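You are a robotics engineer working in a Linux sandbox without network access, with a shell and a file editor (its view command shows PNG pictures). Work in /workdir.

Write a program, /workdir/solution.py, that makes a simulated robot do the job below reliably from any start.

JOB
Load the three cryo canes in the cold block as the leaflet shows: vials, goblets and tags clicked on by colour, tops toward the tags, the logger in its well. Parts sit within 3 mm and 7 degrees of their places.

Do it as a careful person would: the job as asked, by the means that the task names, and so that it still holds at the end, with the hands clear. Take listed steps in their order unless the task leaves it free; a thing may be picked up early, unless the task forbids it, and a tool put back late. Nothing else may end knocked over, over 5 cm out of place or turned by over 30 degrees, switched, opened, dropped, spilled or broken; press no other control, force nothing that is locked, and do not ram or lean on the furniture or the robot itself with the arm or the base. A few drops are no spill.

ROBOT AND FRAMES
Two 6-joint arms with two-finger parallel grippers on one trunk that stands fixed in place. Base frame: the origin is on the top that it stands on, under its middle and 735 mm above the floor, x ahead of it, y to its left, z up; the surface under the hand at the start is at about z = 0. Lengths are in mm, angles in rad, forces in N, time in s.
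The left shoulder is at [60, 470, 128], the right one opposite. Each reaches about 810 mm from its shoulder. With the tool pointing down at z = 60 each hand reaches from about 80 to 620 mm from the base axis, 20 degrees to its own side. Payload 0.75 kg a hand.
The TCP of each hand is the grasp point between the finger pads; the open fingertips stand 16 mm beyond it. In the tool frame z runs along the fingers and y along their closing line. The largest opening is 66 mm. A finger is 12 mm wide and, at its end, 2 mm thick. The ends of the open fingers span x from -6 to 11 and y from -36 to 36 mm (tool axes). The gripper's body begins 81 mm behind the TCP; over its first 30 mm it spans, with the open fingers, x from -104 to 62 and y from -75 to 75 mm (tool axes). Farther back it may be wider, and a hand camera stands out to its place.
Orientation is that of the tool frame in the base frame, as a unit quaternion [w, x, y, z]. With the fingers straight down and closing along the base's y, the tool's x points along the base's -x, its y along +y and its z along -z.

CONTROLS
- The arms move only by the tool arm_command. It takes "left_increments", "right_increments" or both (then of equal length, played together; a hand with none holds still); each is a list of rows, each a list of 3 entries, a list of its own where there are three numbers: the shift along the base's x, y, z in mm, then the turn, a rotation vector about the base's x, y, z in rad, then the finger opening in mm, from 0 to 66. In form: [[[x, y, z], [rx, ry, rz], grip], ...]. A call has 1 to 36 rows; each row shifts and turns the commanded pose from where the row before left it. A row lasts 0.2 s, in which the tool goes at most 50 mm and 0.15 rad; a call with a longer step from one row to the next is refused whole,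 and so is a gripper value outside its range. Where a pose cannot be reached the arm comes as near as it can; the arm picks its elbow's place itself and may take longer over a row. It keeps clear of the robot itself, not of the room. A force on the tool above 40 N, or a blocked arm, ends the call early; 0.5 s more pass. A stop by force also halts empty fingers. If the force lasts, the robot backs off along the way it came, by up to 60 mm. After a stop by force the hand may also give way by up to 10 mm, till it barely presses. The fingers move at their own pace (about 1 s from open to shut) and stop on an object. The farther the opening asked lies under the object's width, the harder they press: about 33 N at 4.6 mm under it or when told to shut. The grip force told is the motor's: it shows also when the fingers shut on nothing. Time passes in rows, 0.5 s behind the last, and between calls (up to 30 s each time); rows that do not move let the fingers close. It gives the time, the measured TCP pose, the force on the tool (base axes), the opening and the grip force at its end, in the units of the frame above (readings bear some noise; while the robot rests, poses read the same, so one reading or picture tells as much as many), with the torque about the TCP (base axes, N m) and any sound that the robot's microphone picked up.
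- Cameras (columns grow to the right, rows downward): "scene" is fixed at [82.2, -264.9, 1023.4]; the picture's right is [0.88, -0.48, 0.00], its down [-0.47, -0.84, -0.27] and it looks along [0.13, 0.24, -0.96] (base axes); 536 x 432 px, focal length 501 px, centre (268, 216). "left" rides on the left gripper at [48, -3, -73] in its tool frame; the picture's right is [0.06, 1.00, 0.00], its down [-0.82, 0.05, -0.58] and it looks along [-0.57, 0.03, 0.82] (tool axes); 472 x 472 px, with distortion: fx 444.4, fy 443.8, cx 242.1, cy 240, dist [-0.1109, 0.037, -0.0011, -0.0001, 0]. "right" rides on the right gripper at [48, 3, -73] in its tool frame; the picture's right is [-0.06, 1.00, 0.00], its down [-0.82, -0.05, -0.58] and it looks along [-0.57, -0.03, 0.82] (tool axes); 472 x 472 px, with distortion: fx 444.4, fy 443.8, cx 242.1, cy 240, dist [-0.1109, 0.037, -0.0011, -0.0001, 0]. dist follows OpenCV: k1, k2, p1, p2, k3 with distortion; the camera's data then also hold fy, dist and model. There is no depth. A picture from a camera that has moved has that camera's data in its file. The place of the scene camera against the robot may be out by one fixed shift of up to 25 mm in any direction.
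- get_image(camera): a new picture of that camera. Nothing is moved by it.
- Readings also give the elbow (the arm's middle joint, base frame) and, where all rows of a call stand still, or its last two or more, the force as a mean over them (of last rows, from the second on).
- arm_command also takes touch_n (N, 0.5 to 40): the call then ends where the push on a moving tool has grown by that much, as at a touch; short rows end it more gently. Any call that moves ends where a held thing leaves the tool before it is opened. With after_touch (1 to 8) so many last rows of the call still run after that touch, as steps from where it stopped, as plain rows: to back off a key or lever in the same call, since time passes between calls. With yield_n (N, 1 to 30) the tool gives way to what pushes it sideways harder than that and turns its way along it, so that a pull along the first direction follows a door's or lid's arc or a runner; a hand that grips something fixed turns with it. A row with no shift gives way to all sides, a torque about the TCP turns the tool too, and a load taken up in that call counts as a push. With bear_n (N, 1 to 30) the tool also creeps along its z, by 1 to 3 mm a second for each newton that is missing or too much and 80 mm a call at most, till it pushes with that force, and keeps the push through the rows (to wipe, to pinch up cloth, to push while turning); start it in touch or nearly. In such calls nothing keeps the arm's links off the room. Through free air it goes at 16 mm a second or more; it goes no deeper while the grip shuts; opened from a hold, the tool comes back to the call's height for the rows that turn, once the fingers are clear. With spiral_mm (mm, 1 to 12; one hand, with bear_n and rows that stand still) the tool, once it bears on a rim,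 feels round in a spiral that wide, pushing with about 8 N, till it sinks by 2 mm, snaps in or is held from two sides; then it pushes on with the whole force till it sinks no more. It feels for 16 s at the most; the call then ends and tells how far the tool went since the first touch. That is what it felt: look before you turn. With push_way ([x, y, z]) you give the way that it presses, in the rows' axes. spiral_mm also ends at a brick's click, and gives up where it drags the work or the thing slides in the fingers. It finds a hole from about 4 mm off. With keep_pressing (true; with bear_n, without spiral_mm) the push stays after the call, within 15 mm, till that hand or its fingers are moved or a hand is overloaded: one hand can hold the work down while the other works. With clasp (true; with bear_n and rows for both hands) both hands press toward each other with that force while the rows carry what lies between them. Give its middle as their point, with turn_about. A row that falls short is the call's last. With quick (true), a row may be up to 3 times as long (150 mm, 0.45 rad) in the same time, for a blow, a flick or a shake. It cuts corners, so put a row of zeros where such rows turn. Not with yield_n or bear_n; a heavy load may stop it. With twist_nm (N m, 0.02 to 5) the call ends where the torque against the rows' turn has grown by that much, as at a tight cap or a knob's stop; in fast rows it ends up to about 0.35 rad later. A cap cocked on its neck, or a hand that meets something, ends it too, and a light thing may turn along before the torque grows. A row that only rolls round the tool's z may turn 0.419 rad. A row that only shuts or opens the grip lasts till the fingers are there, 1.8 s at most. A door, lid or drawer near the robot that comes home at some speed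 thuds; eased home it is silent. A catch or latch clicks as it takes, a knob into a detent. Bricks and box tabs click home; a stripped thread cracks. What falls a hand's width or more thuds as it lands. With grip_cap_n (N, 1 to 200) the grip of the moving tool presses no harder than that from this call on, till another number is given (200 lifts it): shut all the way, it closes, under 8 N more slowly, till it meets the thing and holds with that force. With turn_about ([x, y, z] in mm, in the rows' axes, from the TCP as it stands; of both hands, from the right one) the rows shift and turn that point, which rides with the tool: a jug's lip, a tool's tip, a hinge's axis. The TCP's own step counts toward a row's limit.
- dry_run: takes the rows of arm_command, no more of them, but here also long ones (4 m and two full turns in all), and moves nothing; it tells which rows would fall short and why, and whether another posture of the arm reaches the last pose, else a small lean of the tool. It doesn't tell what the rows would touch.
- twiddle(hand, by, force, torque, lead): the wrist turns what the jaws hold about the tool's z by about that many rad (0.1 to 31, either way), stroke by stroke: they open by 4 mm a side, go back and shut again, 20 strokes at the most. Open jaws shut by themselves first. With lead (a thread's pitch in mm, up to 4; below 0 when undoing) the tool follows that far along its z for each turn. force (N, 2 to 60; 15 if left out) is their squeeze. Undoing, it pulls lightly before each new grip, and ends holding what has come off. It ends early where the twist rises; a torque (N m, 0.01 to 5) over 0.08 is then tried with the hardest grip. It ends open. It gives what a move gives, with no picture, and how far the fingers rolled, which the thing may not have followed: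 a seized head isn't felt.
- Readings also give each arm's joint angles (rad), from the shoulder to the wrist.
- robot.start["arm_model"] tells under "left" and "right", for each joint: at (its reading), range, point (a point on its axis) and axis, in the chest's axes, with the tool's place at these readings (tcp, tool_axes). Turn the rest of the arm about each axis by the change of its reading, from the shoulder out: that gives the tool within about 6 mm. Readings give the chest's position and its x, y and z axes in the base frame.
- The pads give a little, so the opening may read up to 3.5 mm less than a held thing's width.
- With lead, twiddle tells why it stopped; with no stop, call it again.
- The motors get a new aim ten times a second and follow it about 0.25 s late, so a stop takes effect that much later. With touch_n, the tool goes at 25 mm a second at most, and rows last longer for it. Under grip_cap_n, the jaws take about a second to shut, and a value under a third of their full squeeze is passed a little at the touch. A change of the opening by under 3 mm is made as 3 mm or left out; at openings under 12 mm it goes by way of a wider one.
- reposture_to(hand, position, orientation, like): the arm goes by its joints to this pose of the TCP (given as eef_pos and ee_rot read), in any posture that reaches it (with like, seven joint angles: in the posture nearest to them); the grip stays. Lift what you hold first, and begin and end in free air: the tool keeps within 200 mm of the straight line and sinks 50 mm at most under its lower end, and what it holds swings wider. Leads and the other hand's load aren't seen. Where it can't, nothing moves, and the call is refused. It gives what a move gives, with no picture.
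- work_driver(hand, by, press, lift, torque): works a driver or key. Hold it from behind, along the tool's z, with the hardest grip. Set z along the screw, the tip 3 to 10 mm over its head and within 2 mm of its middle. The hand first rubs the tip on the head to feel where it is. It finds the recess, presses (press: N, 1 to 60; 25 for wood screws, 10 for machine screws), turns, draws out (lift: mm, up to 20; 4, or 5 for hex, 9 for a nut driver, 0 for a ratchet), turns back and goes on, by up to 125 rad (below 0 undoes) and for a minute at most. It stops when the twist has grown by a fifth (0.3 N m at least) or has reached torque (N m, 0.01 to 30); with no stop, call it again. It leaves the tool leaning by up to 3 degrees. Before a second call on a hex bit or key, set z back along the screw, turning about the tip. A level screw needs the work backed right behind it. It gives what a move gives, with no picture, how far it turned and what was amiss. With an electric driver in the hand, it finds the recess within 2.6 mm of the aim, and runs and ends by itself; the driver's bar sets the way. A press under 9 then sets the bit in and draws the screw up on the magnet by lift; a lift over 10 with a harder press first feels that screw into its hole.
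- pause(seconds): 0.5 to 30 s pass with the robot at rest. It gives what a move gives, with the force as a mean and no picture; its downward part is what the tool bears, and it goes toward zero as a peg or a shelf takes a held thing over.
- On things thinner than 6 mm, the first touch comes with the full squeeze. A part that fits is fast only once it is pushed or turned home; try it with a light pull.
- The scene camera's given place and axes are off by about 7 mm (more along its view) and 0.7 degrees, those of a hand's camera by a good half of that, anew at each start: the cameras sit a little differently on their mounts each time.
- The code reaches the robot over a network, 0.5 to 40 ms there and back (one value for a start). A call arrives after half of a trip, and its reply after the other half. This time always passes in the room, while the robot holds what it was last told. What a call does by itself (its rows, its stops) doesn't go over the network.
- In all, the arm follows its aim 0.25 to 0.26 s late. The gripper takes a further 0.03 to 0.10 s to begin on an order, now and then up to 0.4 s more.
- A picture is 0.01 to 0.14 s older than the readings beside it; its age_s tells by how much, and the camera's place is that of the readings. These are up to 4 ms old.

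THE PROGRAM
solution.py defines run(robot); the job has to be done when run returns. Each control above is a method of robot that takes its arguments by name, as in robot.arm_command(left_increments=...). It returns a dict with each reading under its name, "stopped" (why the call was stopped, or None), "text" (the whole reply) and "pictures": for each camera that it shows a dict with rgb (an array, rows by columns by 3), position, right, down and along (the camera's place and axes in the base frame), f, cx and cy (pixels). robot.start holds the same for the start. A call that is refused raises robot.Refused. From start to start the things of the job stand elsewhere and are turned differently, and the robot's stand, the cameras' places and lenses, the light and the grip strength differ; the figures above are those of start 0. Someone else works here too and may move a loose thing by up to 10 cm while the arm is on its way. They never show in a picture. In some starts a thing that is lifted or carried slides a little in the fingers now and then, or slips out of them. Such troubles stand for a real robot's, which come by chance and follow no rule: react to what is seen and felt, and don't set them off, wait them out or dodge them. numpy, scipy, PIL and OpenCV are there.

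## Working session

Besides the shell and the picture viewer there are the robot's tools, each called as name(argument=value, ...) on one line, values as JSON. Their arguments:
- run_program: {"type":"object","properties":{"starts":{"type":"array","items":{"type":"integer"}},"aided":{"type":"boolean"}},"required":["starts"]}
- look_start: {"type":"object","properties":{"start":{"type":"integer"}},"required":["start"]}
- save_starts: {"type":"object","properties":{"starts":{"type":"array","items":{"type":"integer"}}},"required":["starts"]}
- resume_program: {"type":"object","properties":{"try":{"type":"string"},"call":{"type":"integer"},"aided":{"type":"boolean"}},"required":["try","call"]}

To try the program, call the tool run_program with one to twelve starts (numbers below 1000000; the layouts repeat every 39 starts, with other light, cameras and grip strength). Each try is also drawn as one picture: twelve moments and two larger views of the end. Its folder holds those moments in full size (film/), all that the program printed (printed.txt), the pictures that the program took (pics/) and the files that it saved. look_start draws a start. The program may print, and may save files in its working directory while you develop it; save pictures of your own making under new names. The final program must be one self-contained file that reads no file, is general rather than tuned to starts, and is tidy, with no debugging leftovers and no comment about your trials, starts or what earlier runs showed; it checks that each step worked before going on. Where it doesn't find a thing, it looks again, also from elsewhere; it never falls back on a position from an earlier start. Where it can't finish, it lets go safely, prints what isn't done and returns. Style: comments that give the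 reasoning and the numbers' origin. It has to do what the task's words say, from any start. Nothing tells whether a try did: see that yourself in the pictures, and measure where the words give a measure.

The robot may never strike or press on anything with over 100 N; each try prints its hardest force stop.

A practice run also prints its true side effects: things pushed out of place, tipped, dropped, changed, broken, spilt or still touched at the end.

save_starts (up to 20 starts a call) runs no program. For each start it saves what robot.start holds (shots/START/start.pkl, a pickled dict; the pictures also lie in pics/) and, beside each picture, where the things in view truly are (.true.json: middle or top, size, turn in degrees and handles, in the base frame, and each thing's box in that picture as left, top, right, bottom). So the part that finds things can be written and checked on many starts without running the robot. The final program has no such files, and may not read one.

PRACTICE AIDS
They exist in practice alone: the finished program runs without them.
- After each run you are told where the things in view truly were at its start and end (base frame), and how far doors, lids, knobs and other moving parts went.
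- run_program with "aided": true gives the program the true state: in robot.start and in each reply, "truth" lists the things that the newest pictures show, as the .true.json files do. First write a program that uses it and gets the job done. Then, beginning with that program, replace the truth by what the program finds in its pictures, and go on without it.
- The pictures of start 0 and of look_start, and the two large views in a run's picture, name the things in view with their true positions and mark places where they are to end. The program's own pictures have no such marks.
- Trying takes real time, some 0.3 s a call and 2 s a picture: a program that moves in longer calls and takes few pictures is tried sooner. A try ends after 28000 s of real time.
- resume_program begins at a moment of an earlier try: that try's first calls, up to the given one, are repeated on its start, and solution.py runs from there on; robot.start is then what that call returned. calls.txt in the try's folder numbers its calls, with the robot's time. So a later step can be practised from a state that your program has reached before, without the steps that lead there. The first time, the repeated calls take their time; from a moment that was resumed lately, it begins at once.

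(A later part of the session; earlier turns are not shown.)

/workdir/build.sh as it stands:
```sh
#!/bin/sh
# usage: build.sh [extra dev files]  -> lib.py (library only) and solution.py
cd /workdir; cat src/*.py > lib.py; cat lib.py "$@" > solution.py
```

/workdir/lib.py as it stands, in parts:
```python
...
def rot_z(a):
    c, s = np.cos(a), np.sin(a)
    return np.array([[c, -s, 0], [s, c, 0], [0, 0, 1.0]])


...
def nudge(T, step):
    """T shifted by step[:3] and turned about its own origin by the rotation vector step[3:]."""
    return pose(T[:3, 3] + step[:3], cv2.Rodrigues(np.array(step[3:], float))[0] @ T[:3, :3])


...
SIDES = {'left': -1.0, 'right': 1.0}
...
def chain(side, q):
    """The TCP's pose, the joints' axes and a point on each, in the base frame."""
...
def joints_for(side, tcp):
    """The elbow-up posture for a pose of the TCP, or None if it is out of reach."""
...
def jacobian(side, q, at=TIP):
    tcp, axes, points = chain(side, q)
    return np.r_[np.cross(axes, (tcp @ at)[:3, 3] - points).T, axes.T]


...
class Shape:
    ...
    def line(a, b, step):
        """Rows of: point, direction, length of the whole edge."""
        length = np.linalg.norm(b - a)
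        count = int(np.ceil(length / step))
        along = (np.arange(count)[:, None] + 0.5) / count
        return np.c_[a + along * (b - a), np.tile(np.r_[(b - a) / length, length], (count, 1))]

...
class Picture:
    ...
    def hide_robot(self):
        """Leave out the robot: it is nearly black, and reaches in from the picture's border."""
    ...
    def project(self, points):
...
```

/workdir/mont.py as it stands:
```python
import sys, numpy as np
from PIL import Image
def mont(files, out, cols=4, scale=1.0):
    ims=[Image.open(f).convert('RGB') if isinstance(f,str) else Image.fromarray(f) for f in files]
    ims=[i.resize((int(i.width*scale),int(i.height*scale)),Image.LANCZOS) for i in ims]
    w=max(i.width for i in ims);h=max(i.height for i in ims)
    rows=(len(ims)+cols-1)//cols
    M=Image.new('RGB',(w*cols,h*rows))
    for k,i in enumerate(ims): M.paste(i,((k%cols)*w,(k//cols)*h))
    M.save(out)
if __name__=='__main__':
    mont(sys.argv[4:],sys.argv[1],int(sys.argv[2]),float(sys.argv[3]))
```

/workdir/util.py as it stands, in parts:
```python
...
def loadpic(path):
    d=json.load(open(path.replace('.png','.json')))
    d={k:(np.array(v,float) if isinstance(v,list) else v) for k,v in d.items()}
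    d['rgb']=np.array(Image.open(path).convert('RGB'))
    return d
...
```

```bash
cd /workdir && cat dev/survey.py dev/wrap.py dev/util.py dev/mont.py; ls runs | head -50; ls v | head -80
```

```text
class Job:
    def __init__(self, robot):
        self.robot = robot
        self.arms = [Arm(robot, name) for name in SIDES]
        self.parts = racked_canes()
        for arm in self.arms:
            arm.mount = find_mount(Picture(robot.start['pictures'][arm.name]), chain(arm.side, arm.q)[0], arm.opening)[1]
        for arm in self.arms:
            arm.anchor(joints_for(arm.side, pose((300, -470 * arm.side, 230), hand_turn(0))))
        scene = Picture(robot.get_image(camera='scene')['pictures']['scene']); scene.hide_robot()
        score, kit = find_kit(scene); print('kit', score, kit[:3, 3])
        self.calibration = Calibration(inverse(kit), spread((14, 14, 2), (0.15, 0.15, 0.7)))
        for arm in self.arms: arm.calibration = self.calibration

    def bodies(self): return [KIT, LEAFLET] + self.parts

    def look(self, arm):
        picture = Picture(self.robot.get_image(camera=arm.name)['pictures'][arm.name]); picture.hide_robot()
        expected, doubt, slope = self.calibration.expect(arm.side, arm.q, arm.mount)
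        for _ in range(3):
            picture.pose = expected.copy()
            match = Match(picture, self.bodies(), [KIT] + self.parts, {picture: doubt})
            if match.score > .55:
                self.calibration.correct(arm.side, arm.q, arm.mount, slope, picture.pose, match.cov[picture]); break
        print(arm.name, arm.hand()[:3, 3], round(match.score, 2), match.count, gap(picture.pose, expected) * [1, 1, 1, 57, 57, 57], np.sqrt(np.diag(doubt)) * [1, 1, 1, 57, 57, 57])
        LOG.append(dict(kind='look', name=arm.name, pose=picture.pose, score=match.score, q=arm.q, mount=arm.mount, cov=match.cov[picture]))

    def travel(self, arm, goal):
        q = arm.posture(goal); start = arm.hand()
        n = int(max(np.linalg.norm(gap(goal, start)[:3]) / 40, np.abs(q - arm.q).max() / .12)) + 1
        path = []
        for k in range(1, n + 1):
            h = arm.hand(arm.q + (q - arm.q) * k / n); h[2, 3] = start[2, 3] + (goal[2, 3] - start[2, 3]) * k / n
            p = arm.posture(h); path.append(arm.q + (q - arm.q) * k / n if p is None else p)
        moved = arm.follow(path); LOG.append(dict(kind='lag', name=arm.name, q=arm.q, c=arm.command, moved=moved)); arm.learn_lag(moved)
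        print('   arrive', gap(arm.hand(), goal)[:3], 1000 * (arm.q - q))

    def view(self, arm, point, distance):
        root = apply(self.calibration.base, shoulder(arm.side))
        yaw = np.arctan2(point[1] - root[1], point[0] - root[0])
        for lean in (-25, -15, 0, 15, 30):
            hand = pose(turn=hand_turn(yaw, np.radians(lean))); cam = hand @ arm.mount
            hand[:3, 3] = point - cam[:3, 3] - distance * cam[:3, 2]
            if comfortable(arm.posture(hand)) and clearance(apply(hand, np.r_[finger_points(66), BODY_POINTS]), self.bodies()) > 25:
                self.travel(arm, hand); self.look(arm); return True

def work(robot):
    job = Job(robot); left, right = job.arms
    for arm, pts in ((right, [(300, -170), (400, -290), (400, -420), (230, -420), (400, -80)]), (left, [(270, 130), (420, 100), (430, 250), (400, 400), (220, 400), (200, 260)])):
        for p in pts: job.view(arm, np.array([*p, 10.]), 300)
        root = apply(job.calibration.base, shoulder(arm.side))
        for p, yaw in (((241, -80, 75), 90), ((325, -225, 60), 0), ((300, -105, 80), 60)) if arm is right else (((241, 120, 75), -90), ((314, 250, 50), -90), ((300, 300, 50), 30)):
            goal = pose(p, hand_turn(np.radians(yaw)))
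            if comfortable(arm.posture(goal)):
                job.travel(arm, raised(goal, 50)); arm.slide(goal); job.look(arm)
                for lever in (25, 145):
                    goal = raised(goal, -6); arm.slide(goal); e0 = gap(arm.hand(), goal)[:3]; n = len(LOG)
                    print('   settle', e0, round(arm.settle(goal, .6 if lever < 50 else 1, lever), 2), len(LOG) - n)
                job.look(arm); arm.slide(raised(goal, 60))
        job.travel(arm, job.calibration.base @ pose((300, -470 * arm.side, 214), hand_turn(0)))
        print(arm.lag_terms.T); print(job.calibration.state[job.calibration.rows(arm.side)].reshape(7, 6) * np.array([[1, 1, 1, 57, 57, 57]] * 2 + [[1000] * 6] * 3 + [[1, 1, 1, 57, 57, 57]] * 2))

import pickle, time, traceback
np.set_printoptions(precision=2, suppress=True, linewidth=170)
LOG = []
class Recorder:
    def __init__(s, robot): s.robot = robot; s.start = robot.start; s.Refused = robot.Refused; s.n = 0
    def __getattr__(s, name):
        def call(**k):
            r = getattr(s.robot, name)(**k); s.n += 1
            e = {a: b for a, b in r.items() if a != 'pictures'}
            LOG.append(dict(kind='call', name=name, args=k, r=e, n=s.n, pics={c: {a: b for a, b in p.items() if a != 'rgb'} for c, p in (r.get('pictures') or {}).items()}))
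            return r
        return call
_work = work if 'work' in globals() else run
def run(robot):
    t = time.time(); c = time.process_time()
    try: _work(Recorder(robot))
    except Exception: traceback.print_exc(file=__import__('sys').stdout); raise
    finally:
        pickle.dump(LOG, open('log.pkl', 'wb')); print('real', round(time.time() - t), 'cpu', round(time.process_time() - c), 'at', time.strftime('%H:%M:%S'))
002_start1
004_start1
005_start1
006_start1
007_start1
008_start1
008_start3
009_start1
009_start12
010_start0
010_start11
010_start14
010_start16
010_start2
010_start21
010_start23
010_start27
010_start3
010_start34
010_start5
010_start8
a.png
b.png
c.png
d.png
leaf.pngcat: dev/util.py: No such file or directory
cat: dev/mont.py: No such file or directory
```

```bash
cd /workdir && cat util.py mont.py; ls runs/010_start0 runs/010_start0/pics | head -70; cat shots/0/pics/*scene*.true.json | head -c 3000
```

```text
import json, pickle, numpy as np, cv2
from PIL import Image
from scipy.spatial.transform import Rotation as Rot
from mont import mont
np.set_printoptions(precision=2,suppress=True,linewidth=170)
def loadpic(path):
    d=json.load(open(path.replace('.png','.json')))
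    d={k:(np.array(v,float) if isinstance(v,list) else v) for k,v in d.items()}
    d['rgb']=np.array(Image.open(path).convert('RGB'))
    return d
def camT(p):
    T=np.eye(4);R=np.stack([p['right'],p['down'],p['along']],1)
    u,_,vt=np.linalg.svd(R);T[:3,:3]=u@vt;T[:3,3]=p['position'];return T
def proj(p,T,X):
    c=(np.asarray(X,float)-T[:3,3])@T[:3,:3]
    x=c[...,0]/c[...,2];y=c[...,1]/c[...,2]
    if 'dist' in p:
        k1,k2,p1,p2,k3=p['dist'];r2=x*x+y*y;g=1+k1*r2+k2*r2*r2
        x,y=x*g+2*p1*x*y+p2*(r2+2*x*x),y*g+p1*(r2+2*y*y)+2*p2*x*y
    return np.stack([p['f']*x+p['cx'],p.get('fy',p['f'])*y+p['cy']],-1)
def rect(p,T,z,x0,x1,y0,y1,s):
    xs=np.arange(x1,x0,-1/s);ys=np.arange(y1,y0,-1/s)
    X=np.stack(np.broadcast_arrays(xs[:,None],ys[None,:],z),-1)
    uv=proj(p,T,X).astype(np.float32)
    return cv2.remap(p['rgb'],uv[...,0],uv[...,1],cv2.INTER_CUBIC)
def grid(im,x1,y1,s,step):
    im=im.copy()
    for x in range(int(x1)//step*step,int(x1-im.shape[0]/s),-step):
        v=int(round((x1-x)*s));cv2.line(im,(0,v),(12,v),(255,255,0),1);cv2.putText(im,str(x),(13,v+4),0,.4,(255,255,0),1)
    for y in range(int(y1)//step*step,int(y1-im.shape[1]/s),-step):
        u=int(round((y1-y)*s));cv2.line(im,(u,0),(u,12),(255,255,0),1);cv2.putText(im,str(y),(u-12,24),0,.4,(255,255,0),1)
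    return im
import sys, numpy as np
from PIL import Image
def mont(files, out, cols=4, scale=1.0):
    ims=[Image.open(f).convert('RGB') if isinstance(f,str) else Image.fromarray(f) for f in files]
    ims=[i.resize((int(i.width*scale),int(i.height*scale)),Image.LANCZOS) for i in ims]
    w=max(i.width for i in ims);h=max(i.height for i in ims)
    rows=(len(ims)+cols-1)//cols
    M=Image.new('RGB',(w*cols,h*rows))
    for k,i in enumerate(ims): M.paste(i,((k%cols)*w,(k//cols)*h))
    M.save(out)
if __name__=='__main__':
    mont(sys.argv[4:],sys.argv[1],int(sys.argv[2]),float(sys.argv[3]))
runs/010_start0:
calls.txt
film
film.png
log.pkl
pics
printed.txt
solution.py

runs/010_start0/pics:
000_left.json
000_left.png
000_right.json
000_right.png
000_scene.json
000_scene.png
003_scene.json
003_scene.png
006_right.json
006_right.png
008_right.json
008_right.png
010_right.json
010_right.png
013_right.json
013_right.png
015_right.json
015_right.png
019_right.json
019_right.png
041_right.json
041_right.png
046_right.json
046_right.png
065_right.json
065_right.png
070_right.json
070_right.png
092_right.json
092_right.png
097_left.json
097_left.png
100_left.json
100_left.png
102_left.json
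102_left.png
104_left.json
104_left.png
106_left.json
106_left.png
109_left.json
109_left.png
112_left.json
112_left.png
134_left.json
134_left.png
139_left.json
139_left.png
150_left.json
150_left.png
155_left.json
155_left.png
164_left.json
164_left.png
{"time_s": 0.0, "things": [{"name": "red cane", "centre": [325.0, -325.0, 22.0], "size": [290.0, 17.0, 12.0], "yaw": 180.0, "tilt": 0, "foot_top_z": [16.0, 28.0], "box": [331, 286, 454, 356]}, {"name": "blue cane", "centre": [325.0, -365.0, 22.0], "size": [290.0, 17.0, 12.0], "yaw": 180.0, "tilt": 0, "foot_top_z": [16.0, 28.0], "box": [367, 304, 466, 361]}, {"name": "green cane", "centre": [325.0, -285.0, 22.0], "size": [290.0, 17.0, 12.0], "yaw": 180.0, "tilt": 0, "foot_top_z": [16.0, 28.0], "box": [375, 268, 443, 314]}, {"name": "temperature logger", "centre": [419.0, -230.0, 31.0], "size": [18.0, 18.0, 46.0], "yaw": -72.0, "tilt": 0, "foot_top_z": [8.0, 54.0], "box": [399, 252, 414, 265]}, {"name": "red vial", "centre": [180.0, 167.0, 14.0], "size": [47.0, 13.0, 13.0], "yaw": -125.0, "tilt": 11, "foot_top_z": [7.0, 22.0], "box": [205, 141, 214, 163]}, {"name": "red vial", "centre": [272.0, 215.0, 14.0], "size": [47.0, 13.0, 13.0], "yaw": 90.0, "tilt": 3, "foot_top_z": [8.0, 21.0], "box": [230, 105, 244, 126]}, {"name": "red vial", "centre": [314.0, 135.0, 14.0], "size": [47.0, 13.0, 13.0], "yaw": -90.0, "tilt": 3, "foot_top_z": [8.0, 21.0], "box": [264, 126, 279, 147]}, {"name": "red vial", "centre": [382.0, 223.0, 14.0], "size": [47.0, 13.0, 13.0], "yaw": 108.0, "tilt": 11, "foot_top_z": [7.0, 22.0], "box": [281, 93, 289, 100]}, {"name": "red vial", "centre": [425.0, 197.0, 14.0], "size": [47.0, 13.0, 13.0], "yaw": 102.0, "tilt": 11, "foot_top_z": [7.0, 22.0], "box": [294, 85, 311, 101]}, {"name": "blue vial", "centre":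 [175.0, 255.0, 14.0], "size": [47.0, 13.0, 13.0], "yaw": -23.0, "tilt": 11, "foot_top_z": [7.0, 22.0], "box": [178, 116, 200, 124]}, {"name": "blue vial", "centre": [273.0, 120.0, 14.0], "size": [47.0, 13.0, 13.0], "yaw": 90.0, "tilt": 9, "foot_top_z": [7.0, 22.0], "box": [250, 140, 265, 161]}, {"name": "blue vial", "centre": [314.0, 215.0, 14.0], "size": [47.0, 13.0, 13.0], "yaw": -90.0, "tilt": 3, "foot_top_z": [8.0, 21.0], "box": [247, 97, 261, 117]}, {"name": "blue vial", "centre": [379.0, 141.0, 14.0], "size": [47.0, 13.0, 13.0], "yaw": 86.0, "tilt": 11, "foot_top_z": [7.0, 22.0], "box": [289, 111, 303, 132]}, {"name": "blue vial", "centre": [456.0, 141.0, 14.0], "size": [47.0, 13.0, 13.0], "yaw": -21.0, "tilt": 11, "foot_top_z": [7.0, 22.0], "box": [316, 102, 338, 110]}, {"name": "straw goblet", "centre": [397.0, -415.0, 14.0], "size": [118.0, 13.0, 13.0], "yaw": 180.0, "tilt": 4, "foot_top_z": [8.0, 21.0], "box": [419, 332, 473, 367]}, {"name": "red tag", "centre": [365.0, 15.0, 15.0], "size": [16.0, 16.0, 14.0], "yaw": -90.0, "tilt": 0, "foot_top_z": [8.0, 22.0], "box": [316, 167, 324, 176]}]}
```

View /workdir/start0/pics/000_scene.png

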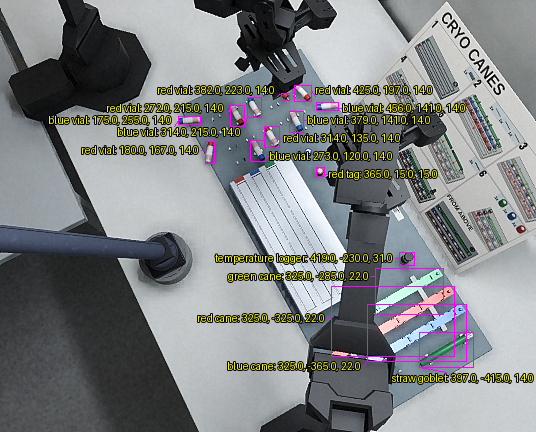

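View /workdir/v/leaf.png

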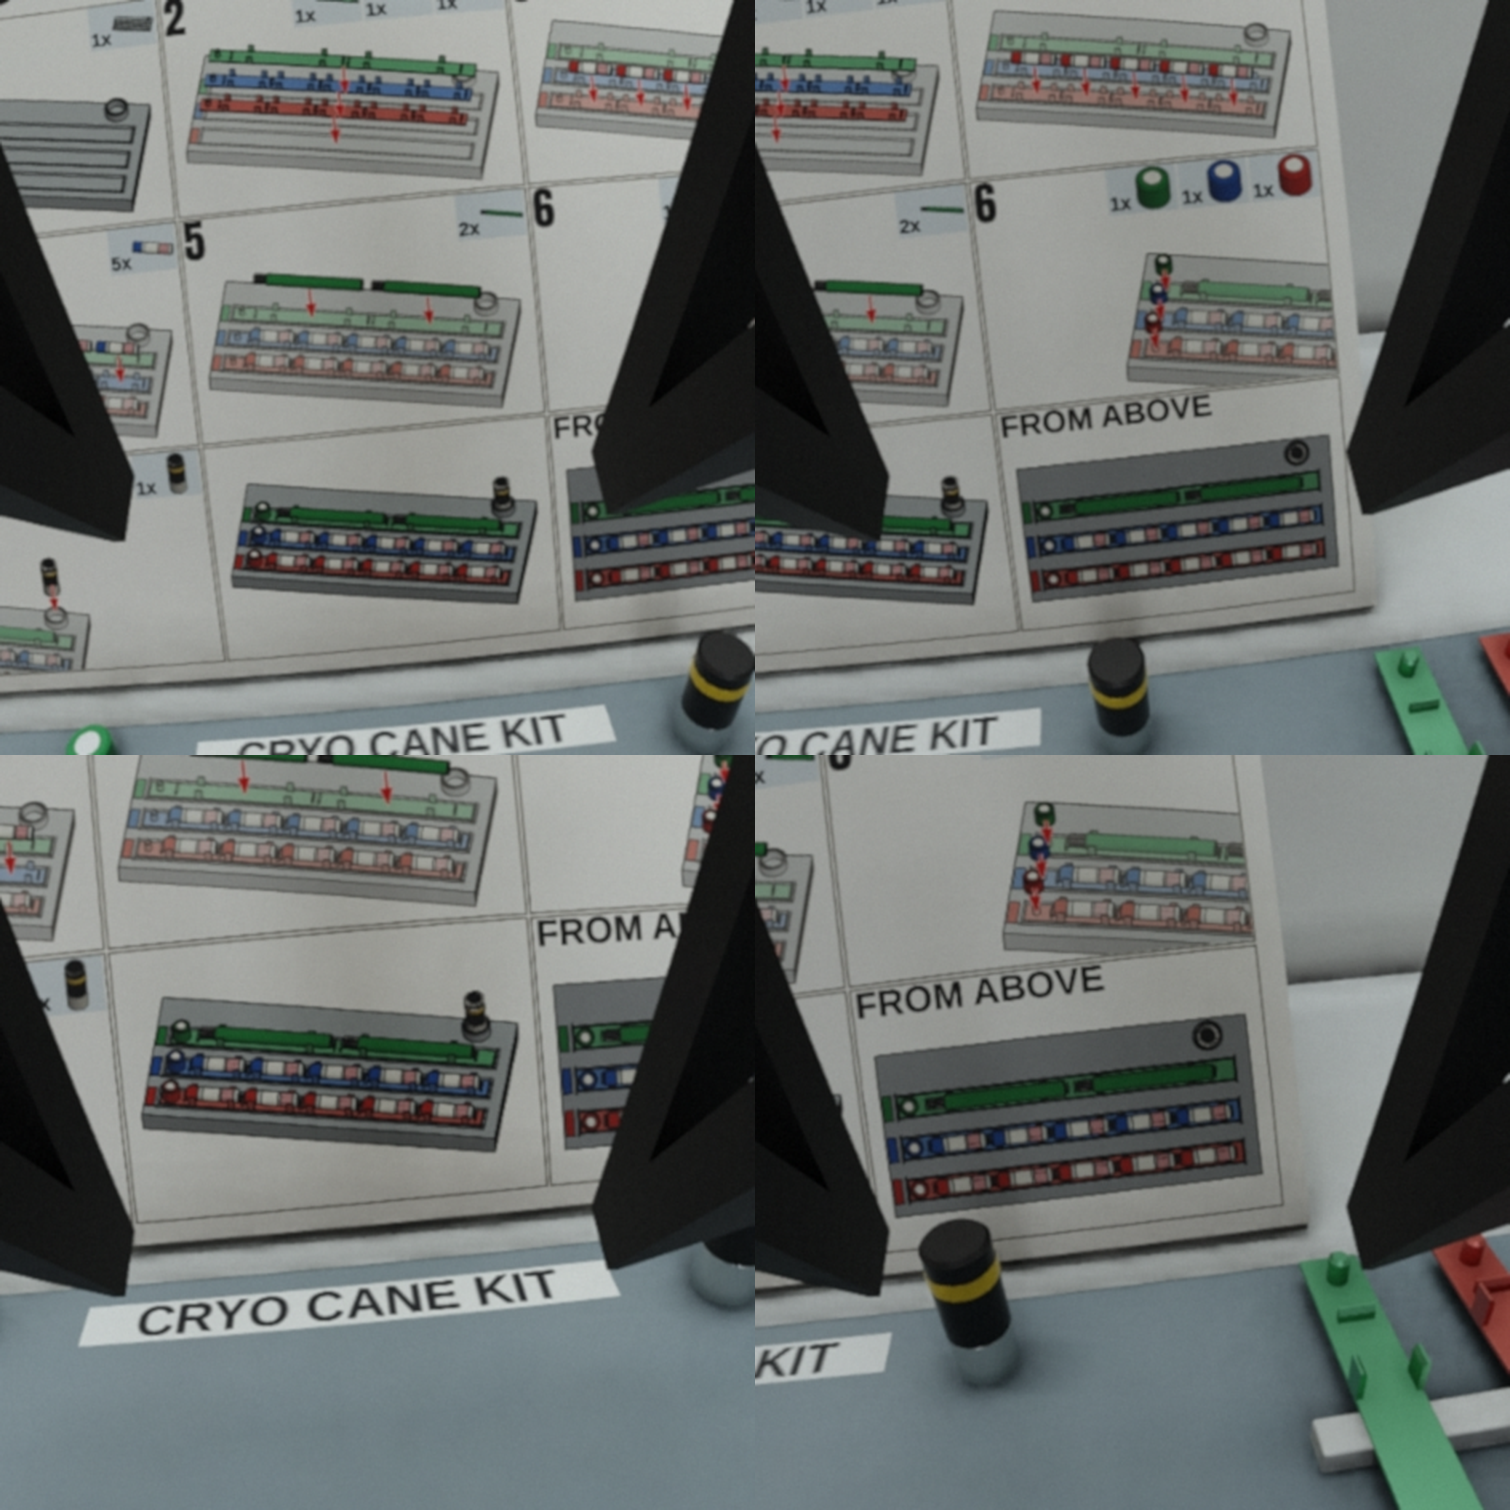

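```bash
cd /workdir && export OMP_NUM_THREADS=1 OPENBLAS_NUM_THREADS=1 && ./build.sh && cat > dev/t9.py <<'EOF'
import sys; sys.path.insert(0,'/workdir')
from lib import *
import pickle
np.set_printoptions(precision=1,suppress=True,linewidth=200)
def series(run):
    L=pickle.load(open(f'runs/{run}/log.pkl','rb'))
    cmd={}; out=[]
    for e in L:
        if e['kind']!='call': continue
        if e['name']=='reposture_to':
            n=e['args']['hand']; cmd[n]=np.delete(np.array(e['args']['like']),2)
        if e['name']=='arm_command':
            for n,s in SIDES.items():
                rows=e['args'].get(n+'_increments')
                if not rows: continue
                T=chain(s,cmd[n])[0]; cs=[]
                for r in rows:
                    T=nudge(T,np.r_[r[0],r[1]]); cs.append(joints_for(s,T))
                cmd[n]=cs[-1]
                q=np.delete(np.array(e['r'][n+'_joint angles'],float),2)
                J=jacobian(s,q,np.eye(4))[:3]; miss=np.array(e['r'][n+'_eef_pos'])-chain(s,q)[0][:3,3]
                q=q+J.T@np.linalg.solve(J@J.T+2e4*np.eye(3),miss)
                out.append((e['n'],n,np.array(cs),q,e['r']['clock']))
    return out
if __name__=='__main__':
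    S=series(sys.argv[1]); last={}
    for n,name,cs,q,t in S[int(sys.argv[2]):int(sys.argv[3])]:
        if name in last:
            c0,q0=last[name]
            print(n,name[0],len(cs),'dc',np.round(1000*(cs[-1]-c0)).astype(int),'dq',np.round(1000*(q-q0)).astype(int),'lag',1000*(cs[-1]-q))
        last[name]=(cs[-1],q)
EOF
python dev/t9.py 010_start0 4 62
```

```text
14 r 9 dc [ 303 -523  928   10 -856 -548] dq [ 302 -498  904    5 -841 -543] lag [  1.4 -25.4   2.2   3.5  -7.9  -2.3]
15 r 6 dc [   0   84  106   -8 -167   -1] dq [   0   62  109   -5 -168   -3] lag [ 1.6 -4.3 -0.4  0.4 -6.2  0.2]
17 r 2 dc [  5   9   9  -5 -22  17] dq [  5  13   5  -7 -19  17] lag [ 1.4 -7.4  4.3  2.4 -9.3  0.5]
18 r 1 dc [ 0  0  0  8  0 -3] dq [ 0 -1  4  7 -3 -2] lag [ 0.9 -6.4  0.3  2.8 -5.9 -0.6]
19 r 1 dc [  0 -22   0  -9   0   0] dq [ 0 -4  4 -5 -5 -1] lag [  1.4 -23.6  -4.   -0.8  -0.9   0.4]
20 r 1 dc [ 0 -3  0  0  0  0] dq [ 0 -1  0  0  0 -2] lag [  1.5 -26.3  -3.7  -0.7  -1.1   2.4]
21 r 1 dc [ 0 -2  0  0  0  6] dq [ 0 -7  0  0  0  3] lag [  1.3 -21.7  -4.   -0.8  -1.2   5.8]
22 r 1 dc [ 0 25  0  0  0  0] dq [0 6 1 0 0 0] lag [ 1.5 -2.6 -4.9 -0.8 -1.1  5.8]
23 r 1 dc [  0 -24   0   0   0   0] dq [0 0 0 0 4 0] lag [  1.5 -25.9  -5.   -0.8  -4.8   5.8]
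24 r 1 dc [ 0  0  0  0 -7  0] dq [ 0 -6  0  0 -6  0] lag [  1.7 -20.3  -5.   -0.7  -5.7   5.8]
25 r 1 dc [ 0 23  0  9  0  0] dq [ 3  4  0  0 -3 13] lag [-0.9 -1.2 -5.   8.4 -2.7 -7.2]
26 r 2 dc [  1  12  10   0 -14  -9] dq [  0  13   5   7 -11 -14] lag [-0.2 -2.2  0.2  1.4 -5.6 -2.6]
27 r 1 dc [  0   0   0 -11   0   0] dq [ 0  0  4 -7 -5 -2] lag [-0.3 -2.2 -4.1 -2.5 -0.8 -0.6]
28 r 1 dc [  0 -24   0   0   0  10] dq [-1  0 -1 -6  2 12] lag [  0.2 -26.   -3.3   3.8  -2.4  -2.6]
29 r 1 dc [ 0  0  0  8  0 -9] dq [  0  -4   3   9  -5 -12] lag [  0.1 -22.3  -6.4   2.9   2.7   0.8]
30 r 1 dc [-2  0  0  0  0  0] dq [0 0 0 0 0 0] lag [ -2.3 -22.3  -6.4   2.9   2.7   0.8]
31 r 1 dc [-2  0  0  0  0  0] dq [-2  0  0  0  0 -2] lag [ -2.4 -22.4  -6.7   3.    2.6   2.8]
32 r 1 dc [0 0 0 0 0 5] dq [-1  0  0  0  0  0] lag [ -1.3 -22.3  -6.8   2.6   2.5   7.7]
33 r 1 dc [0 0 0 0 0 1] dq [0 0 0 0 0 0] lag [ -1.3 -22.3  -6.8   2.6   2.5   8.4]
34 r 1 dc [0 0 0 0 0 1] dq [0 0 0 0 0 2] lag [ -1.3 -22.3  -6.8   2.6   2.5   7.1]
36 r 7 dc [   4  -78 -138   -6  208   -9] dq [   2  -77 -128   -5  204    2] lag [  0.8 -23.5 -16.5   1.8   6.3  -4.3]
37 r 19 dc [-531 -109  193   14  -70 1042] dq [-525 -106  170   14  -56 1033] lag [ -5.6 -26.3   6.2   1.5  -8.4   5.1]
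38 r 6 dc [  -3   96  102   -7 -176    0] dq [  -9   70  108   -4 -181   -2] lag [ 0.8 -0.5 -0.4 -1.9 -3.8  7.1]
40 r 2 dc [  2  17   4   0 -16   0] dq [  0  19   7   0 -18   0] lag [ 2.5 -2.5 -2.9 -1.8 -1.5  7.1]
41 r 1 dc [  0 -25   0   0   0   0] dq [-1 -3  0 -1  0  4] lag [  3.4 -24.2  -2.4  -0.4  -1.4   3.1]
42 r 1 dc [3 0 0 0 0 0] dq [ 0 -2  0  0  0  0] lag [  5.8 -22.4  -2.6  -0.5  -1.4   3.1]
43 r 1 dc [2 0 0 0 0 0] dq [ 0 -1  0  0  0  0] lag [  7.9 -20.9  -3.   -0.7  -1.4   3.1]
44 r 1 dc [2 0 0 0 0 0] dq [ 8 -1  1 -4  0  1] lag [  2.1 -20.2  -3.9   2.9  -1.1   2.1]
45 r 1 dc [-6  0  0  0  0  0] dq [0 0 0 0 0 0] lag [ -3.7 -20.5  -3.9   3.   -0.9   2.1]
46 r 1 dc [-3  0  0  0  0  0] dq [-4  0  0  0  0  0] lag [ -3.  -20.9  -4.1   3.   -0.9   2.1]
47 r 2 dc [  1  36  10   7 -21  -8] dq [  0  19   6   7 -16  -5] lag [-2.4 -3.  -0.   3.5 -5.3 -0.6]
48 r 1 dc [ -3 -23   0   0   0   0] dq [-1 -5  1  0 -2  0] lag [ -4.5 -21.   -0.7   3.5  -3.4  -0.6]
49 r 1 dc [-2 21  0  0  0  0] dq [-6  3  4  2 -4 -3] lag [-0.6 -2.6 -4.4  1.5  0.3  2.4]
50 r 1 dc [  5 -24   0   0   0   0] dq [ 1 -5  0  0  2  3] lag [  2.7 -21.2  -4.6   1.9  -1.5  -0.6]
51 r 1 dc [ 0  0  0  0  0 -6] dq [ 0 -6  1  0 -2 -5] lag [  2.6 -15.2  -5.7   1.8   0.5  -1.3]
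52 r 1 dc [ 0 20  0  0  0  0] dq [ 0  7  0  0  0 -4] lag [ 2.8 -2.7 -5.5  1.9  0.9  2.7]
53 r 1 dc [0 0 0 0 0 7] dq [0 1 0 0 0 0] lag [ 2.8 -3.9 -5.1  1.9  0.7  9.3]
54 r 1 dc [0 0 0 0 0 4] dq [0 0 0 3 0 0] lag [ 2.9 -3.9 -5.2 -1.   0.7 13. ]
55 r 1 dc [ 3  0  0 -7  0  9] dq [ 0  1  0 -7  0 14] lag [ 6.2 -4.6 -5.2 -1.4  0.9  7.7]
57 r 7 dc [  -1 -113 -134    0  220  -13] dq [   0  -95 -124    0  218   -7] lag [  4.9 -21.9 -14.7  -1.6   2.4   1.8]
58 r 13 dc [ 347  171 -254   -4  101 -699] dq [ 351  148 -248   -5   96 -696] lag [  0.9   1.3 -20.   -0.3   7.4  -1.4]
59 r 6 dc [   0   58  123    8 -171    0] dq [   2   61  106    0 -158   -2] lag [-1.1 -2.1 -2.9  7.3 -4.9  0.6]
61 r 2 dc [ -1   7  15   1 -23   8] dq [  0   9  12   0 -23   6] lag [-2.1 -4.7  0.4  8.1 -5.2  3. ]
62 r 1 dc [  0 -24   0   0   0   0] dq [ 1 -4  7  5 -7  0] lag [ -3.  -24.4  -6.3   2.6   1.8   3. ]
63 r 1 dc [  0  -6   0 -13   0   0] dq [-3 -5  0 -5  0  0] lag [ -0.1 -25.1  -6.5  -4.6   1.8   3. ]
64 r 1 dc [ 0  0  0 13  0 -7] dq [ 0  0  0  4  2 -2] lag [  0.2 -25.2  -6.    4.8   0.1  -1.6]
65 r 1 dc [ 0  0  0  0  0 -2] dq [0 0 0 0 0 0] lag [  0.2 -25.2  -6.    4.8   0.1  -3.8]
66 r 1 dc [ 0  0  0  0  0 -2] dq [  1   0   0   5   0 -12] lag [ -0.4 -25.6  -5.9  -0.6   0.4   6.1]
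67 r 1 dc [ 0  0  0 -8  0  8] dq [ 0  0  0 -9  0 12] lag [ -0.2 -25.6  -6.    0.1   0.4   2.4]
68 r 1 dc [0 0 0 0 0 5] dq [0 0 0 0 0 0] lag [ -0.2 -25.6  -6.    0.1   0.4   7.4]
69 r 1 dc [0 0 0 0 0 2] dq [ 0  0  0 -2  0  7] lag [ -0.6 -25.6  -6.    1.9   0.4   2.3]
70 r 2 dc [  0  39  11   8 -19 -11] dq [  0  20   3   7 -14 -14] lag [-0.8 -7.   1.3  2.6 -4.7  5.4]
71 r 1 dc [  0 -24   0  -9   0   7] dq [-2 -1  4  0 -5  2] lag [  1.6 -29.3  -2.5  -6.3  -0.1  10.7]
72 r 1 dc [ 0 -5  0  0  0  0] dq [ 0 -9  2 -7 -2 10] lag [  2.1 -24.7  -4.1   0.9   1.6   0.7]
73 r 1 dc [ 5 26  0  0  0  0] dq [ 3  5  2  0 -2 -3] lag [ 4.  -3.7 -5.9  1.   3.8  3.7]
74 r 1 dc [0 0 0 8 0 0] dq [ 1  1  0  7  0 -2] lag [ 3.3 -4.8 -5.5  1.6  3.6  5.7]
75 r 1 dc [  0 -25   0  -8   0   0] dq [ 0 -4  0  0  2  0] lag [  3.8 -25.8  -5.6  -6.5   1.8   5.7]
```

```bash
cd /workdir && export OMP_NUM_THREADS=1 OPENBLAS_NUM_THREADS=1 && cat > dev/data.py <<'EOF'
import sys, glob, pickle, os; sys.path.insert(0,'/workdir')
from util import loadpic, mont
from lib import *
np.set_printoptions(precision=2,suppress=True,linewidth=200)
def looks(run):
    """(file, look entry, truth) for every hand look of a run"""
    L=pickle.load(open(f'/workdir/runs/{run}/log.pkl','rb')); out=[]; last=None
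    for e in L:
        if e['kind']=='call' and e['name']=='get_image': last=e
        if e['kind']=='look':
            out.append((f"/workdir/runs/{run}/pics/{last['n']:03d}_{e['name']}.png",e,last['r'].get('truth')))
    return out
def picture(f,e):
    p=Picture(loadpic(f)); p.hide_robot(); p.pose=e['pose'].copy(); p.rgb=loadpic(f)['rgb']; return p
def rect(p,centre,yaw,half,s,z):
    a=np.arange(-half[0],half[0],1/s); b=np.arange(half[1],-half[1],-1/s)
    X=np.stack(np.broadcast_arrays(a[None],b[:,None],0),-1)@rot_z(yaw).T+[centre[0],centre[1],z]
    uv=p.project(X).astype(np.float32); im=cv2.remap(p.rgb,uv[...,0],uv[...,1],cv2.INTER_CUBIC)
    for t in range(-int(half[0])//5*5,int(half[0]),5):
        u=int((t+half[0])*s); cv2.line(im,(u,0),(u,10 if t%10==0 else 5),(255,255,0),1)
        if t%10==0: cv2.putText(im,str(t),(u-10,22),0,.35,(255,255,0),1)
    return im
EOF
python - <<'EOF'
import sys; sys.path.insert(0,'/workdir/dev')
from data import *
for run in ('009_start1','010_start3'):
    for f,e,t in looks(run): print(os.path.basename(f),os.path.exists(f),round(e['score'],2),e['pose'][:3,3],e['pose'][:3,2],len(t or []))
print(looks('009_start1')[0][2])
EOF
```

```text
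005_right.png False 0.91 [ 257.74 -220.2   306.38] [ 0.1   0.16 -0.98] 16
007_right.png False 0.85 [ 349.08 -303.73  304.66] [ 0.17  0.04 -0.99] 16
009_right.png False 0.66 [ 345.76 -415.25  305.72] [ 0.18 -0.02 -0.98] 16
011_right.png False 0.78 [ 178.5  -420.57  307.23] [ 0.18  0.   -0.98] 16
013_right.png True 0.89 [ 319.23 -150.02  291.87] [ 0.25  0.24 -0.94] 16
016_right.png False 0.96 [ 238.69 -121.2   163.5 ] [ 0.03  0.57 -0.82] 16
028_right.png False 0.96 [ 238.57 -122.7   152.51] [ 0.03  0.57 -0.82] 16
032_right.png True 0.89 [ 282.12 -223.1   149.37] [ 0.57 -0.04 -0.82] 16
049_right.png False 0.88 [ 282.13 -223.45  138.59] [ 0.58 -0.03 -0.82] 16
053_right.png False 0.87 [ 276.06 -139.67  170.55] [ 0.32  0.48 -0.82] 16
060_right.png False 0.84 [ 277.   -141.03  157.55] [ 0.31  0.48 -0.82] 16
064_left.png False 0.96 [218.6  174.98 301.27] [ 0.12 -0.21 -0.97] 16
066_left.png False 0.9 [344.17 172.02 288.83] [ 0.25 -0.22 -0.94] 16
068_left.png False 0.92 [339.92 295.52 292.86] [ 0.31 -0.16 -0.94] 16
070_left.png False 0.87 [345.38 404.26 304.34] [ 0.17 -0.01 -0.98] 16
072_left.png False 0.78 [169.85 417.15 307.06] [ 0.16 -0.05 -0.99] 16
074_left.png False 0.86 [163.29 299.19 304.55] [ 0.12 -0.13 -0.98] 16
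077_left.png True 0.99 [242.86 167.3  167.92] [ 0.03 -0.57 -0.82] 16
084_left.png True 0.98 [241.47 168.43 152.95] [ 0.03 -0.57 -0.82] 16
088_left.png False 0.88 [314.2  297.96 141.94] [ 0.04 -0.57 -0.82] 16
091_left.png False 0.87 [314.3  298.22 129.51] [ 0.03 -0.57 -0.82] 16
095_left.png False 0.81 [257.19 277.17 142.85] [ 0.48  0.31 -0.82] 16
098_left.png True 0.82 [258.19 276.61 129.31] [ 0.48  0.32 -0.82] 16
005_right.png False 0.96 [ 256.88 -200.39  301.27] [ 0.15  0.15 -0.98] 16
007_right.png False 0.87 [ 347.48 -303.16  306.01] [ 0.17  0.05 -0.98] 16
009_right.png False 0.77 [ 344.8  -415.15  307.41] [ 0.18 -0.01 -0.98] 16
011_right.png False 0.89 [ 177.41 -423.    305.38] [ 0.18  0.01 -0.98] 16
013_right.png True 0.93 [ 321.76 -149.87  289.86] [ 0.26  0.23 -0.94] 16
016_right.png False 0.91 [ 238.49 -128.24  170.04] [ 0.03  0.58 -0.82] 16
035_right.png False 0.91 [ 238.16 -127.4   158.01] [ 0.04  0.57 -0.82] 16
039_right.png False 0.92 [ 277.54 -223.43  155.46] [ 0.58 -0.04 -0.81] 16
055_right.png False 0.93 [ 276.92 -223.06  143.93] [ 0.58 -0.03 -0.82] 16
059_right.png False 0.84 [ 274.58 -145.54  176.66] [ 0.32  0.48 -0.81] 16
066_right.png False 0.84 [ 272.92 -145.96  162.62] [ 0.32  0.48 -0.82] 16
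070_left.png False 0.94 [239.14 176.16 309.64] [ 0.09 -0.12 -0.99] 16
072_left.png False 0.88 [341.54 165.26 290.57] [ 0.26 -0.21 -0.94] 16
074_left.png False 0.88 [380.47 265.87 305.61] [ 0.18 -0.06 -0.98] 16
076_left.png False 0.8 [346.04 397.05 306.7 ] [ 0.18  0.01 -0.98] 16
078_left.png False 0.81 [167.58 408.15 306.47] [ 0.17 -0.03 -0.99] 16
080_left.png False 0.87 [159.77 298.72 303.66] [ 0.13 -0.12 -0.98] 16
083_left.png False 0.92 [242.56 169.87 167.66] [ 0.04 -0.58 -0.82] 16
091_left.png True 0.93 [241.14 170.9  154.81] [ 0.04 -0.57 -0.82] 16
095_left.png False 0.84 [310.9  300.37 142.75] [ 0.04 -0.57 -0.82] 16
104_left.png False 0.84 [313.62 301.02 130.74] [ 0.04 -0.58 -0.82] 16
108_left.png False 0.81 [256.25 275.67 142.37] [ 0.48  0.32 -0.82] 16
114_left.png False 0.78 [255.56 273.99 130.16] [ 0.48  0.32 -0.82] 16
[{'name': 'red cane', 'centre': [325.0, -225.0, 22.0], 'size': [290.0, 17.0, 12.0], 'yaw': 180.0, 'tilt': 0, 'foot_top_z': [16.0, 28.0]}, {'name': 'blue cane', 'centre': [325.0, -265.0, 22.0], 'size': [290.0, 17.0, 12.0], 'yaw': 180.0, 'tilt': 0, 'foot_top_z': [16.0, 28.0]}, {'name': 'green cane', 'centre': [325.0, -185.0, 22.0], 'size': [290.0, 17.0, 12.0], 'yaw': 180.0, 'tilt': 0, 'foot_top_z': [16.0, 28.0]}, {'name': 'temperature logger', 'centre': [456.0, -85.0, 31.0], 'size': [18.0, 18.0, 46.0], 'yaw': -12.0, 'tilt': 0, 'foot_top_z': [8.0, 54.0]}, {'name': 'red vial', 'centre': [176.0, 268.0, 14.0], 'size': [47.0, 13.0, 13.0], 'yaw': 76.0, 'tilt': 11, 'foot_top_z': [7.0, 22.0]}, {'name': 'red vial', 'centre': [272.0, 315.0, 14.0], 'size': [47.0, 13.0, 13.0], 'yaw': 90.0, 'tilt': 3, 'foot_top_z': [8.0, 21.0]}, {'name': 'red vial', 'centre': [314.0, 235.0, 14.0], 'size': [47.0, 13.0, 13.0], 'yaw': -90.0, 'tilt': 3, 'foot_top_z': [8.0, 21.0]}, {'name':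 'red vial', 'centre': [338.0, 344.0, 14.0], 'size': [47.0, 13.0, 13.0], 'yaw': 2.0, 'tilt': 11, 'foot_top_z': [7.0, 22.0]}, {'name': 'red vial', 'centre': [398.0, 315.0, 14.0], 'size': [47.0, 13.0, 13.0], 'yaw': -90.0, 'tilt': 3, 'foot_top_z': [8.0, 21.0]}, {'name': 'blue vial', 'centre': [223.0, 360.0, 14.0], 'size': [47.0, 13.0, 13.0], 'yaw': 165.0, 'tilt': 11, 'foot_top_z': [7.0, 22.0]}, {'name': 'blue vial', 'centre': [272.0, 235.0, 14.0], 'size': [47.0, 13.0, 13.0], 'yaw': -90.0, 'tilt': 3, 'foot_top_z': [8.0, 21.0]}, {'name': 'blue vial', 'centre': [288.0, 396.0, 14.0], 'size': [47.0, 13.0, 13.0], 'yaw': -153.0, 'tilt': 11, 'foot_top_z': [7.0, 22.0]}, {'name': 'blue vial', 'centre': [356.0, 235.0, 14.0], 'size': [47.0, 13.0, 13.0], 'yaw': 90.0, 'tilt': 3, 'foot_top_z': [8.0, 21.0]}, {'name': 'blue vial', 'centre': [402.0, 204.0, 14.0], 'size': [47.0, 13.0, 13.0], 'yaw': 25.0, 'tilt': 11, 'foot_top_z': [7.0, 22.0]}, {'name': 'straw goblet', 'centre': [245.0, -369.0, 13.0], 'size': [118.0, 13.0, 13.0], 'yaw': 95.0, 'tilt': 14, 'foot_top_z': [-1.0, 28.0]}, {'name': 'straw goblet', 'centre': [397.0, -315.0, 14.0], 'size': [118.0, 13.0, 13.0], 'yaw': 180.0, 'tilt': 4, 'foot_top_z': [8.0, 21.0]}]
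```

```bash
cd /workdir && export OMP_NUM_THREADS=1 OPENBLAS_NUM_THREADS=1 && sed -i "s/{last\['n'\]:03d}/{last['n']+1:03d}/" dev/data.py && python - <<'EOF'
import sys; sys.path.insert(0,'/workdir/dev')
from data import *
L=looks('009_start1'); print([os.path.exists(f) for f,e,t in L])
P=[picture(f,e) for f,e,t in L]
ims=[rect(P[20],(314,235),np.pi/2,(36,14),10,14.5),rect(P[20],(272,235),np.pi/2,(36,14),10,14.5),rect(P[20],(356,235),-np.pi/2,(36,14),10,14.5),rect(P[22],(338,344),np.radians(182),(36,14),10,14.5),rect(P[22],(398,315),np.pi/2,(36,14),10,14.5),rect(P[13],(314,235),np.pi/2,(36,14),10,14.5),
rect(P[1],(397,-315),0,(72,28),5,14.5),rect(P[8],(397,-315),0,(72,28),5,14.5),rect(P[3],(257,-315),0,(72,28),5,14.5),rect(P[2],(397,-315),0,(72,28),5,14.5)]
mont(ims,'v/a.png',2,1.0)
mont([L[i][0] for i in (1,8,10,18,20,22)],'v/b.png',3,1.0)
EOF
```

```text
[True, True, True, False, False, False, False, False, False, False, False, False, False, False, False, False, True, False, False, False, False, False, False]Traceback (most recent call last):
  File "<stdin>", line 4, in <module>
  File "/workdir/dev/data.py", line 14, in picture
    p=Picture(loadpic(f)); p.hide_robot(); p.pose=e['pose'].copy(); p.rgb=loadpic(f)['rgb']; return p
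              ~~~~~~~^^^
  File "/workdir/util.py", line 7, in loadpic
    d=json.load(open(path.replace('.png','.json')))
                ~~~~^^^^^^^^^^^^^^^^^^^^^^^^^^^^^^
FileNotFoundError: [Errno 2] No such file or directory: '/workdir/runs/009_start1/pics/012_right.json'
```

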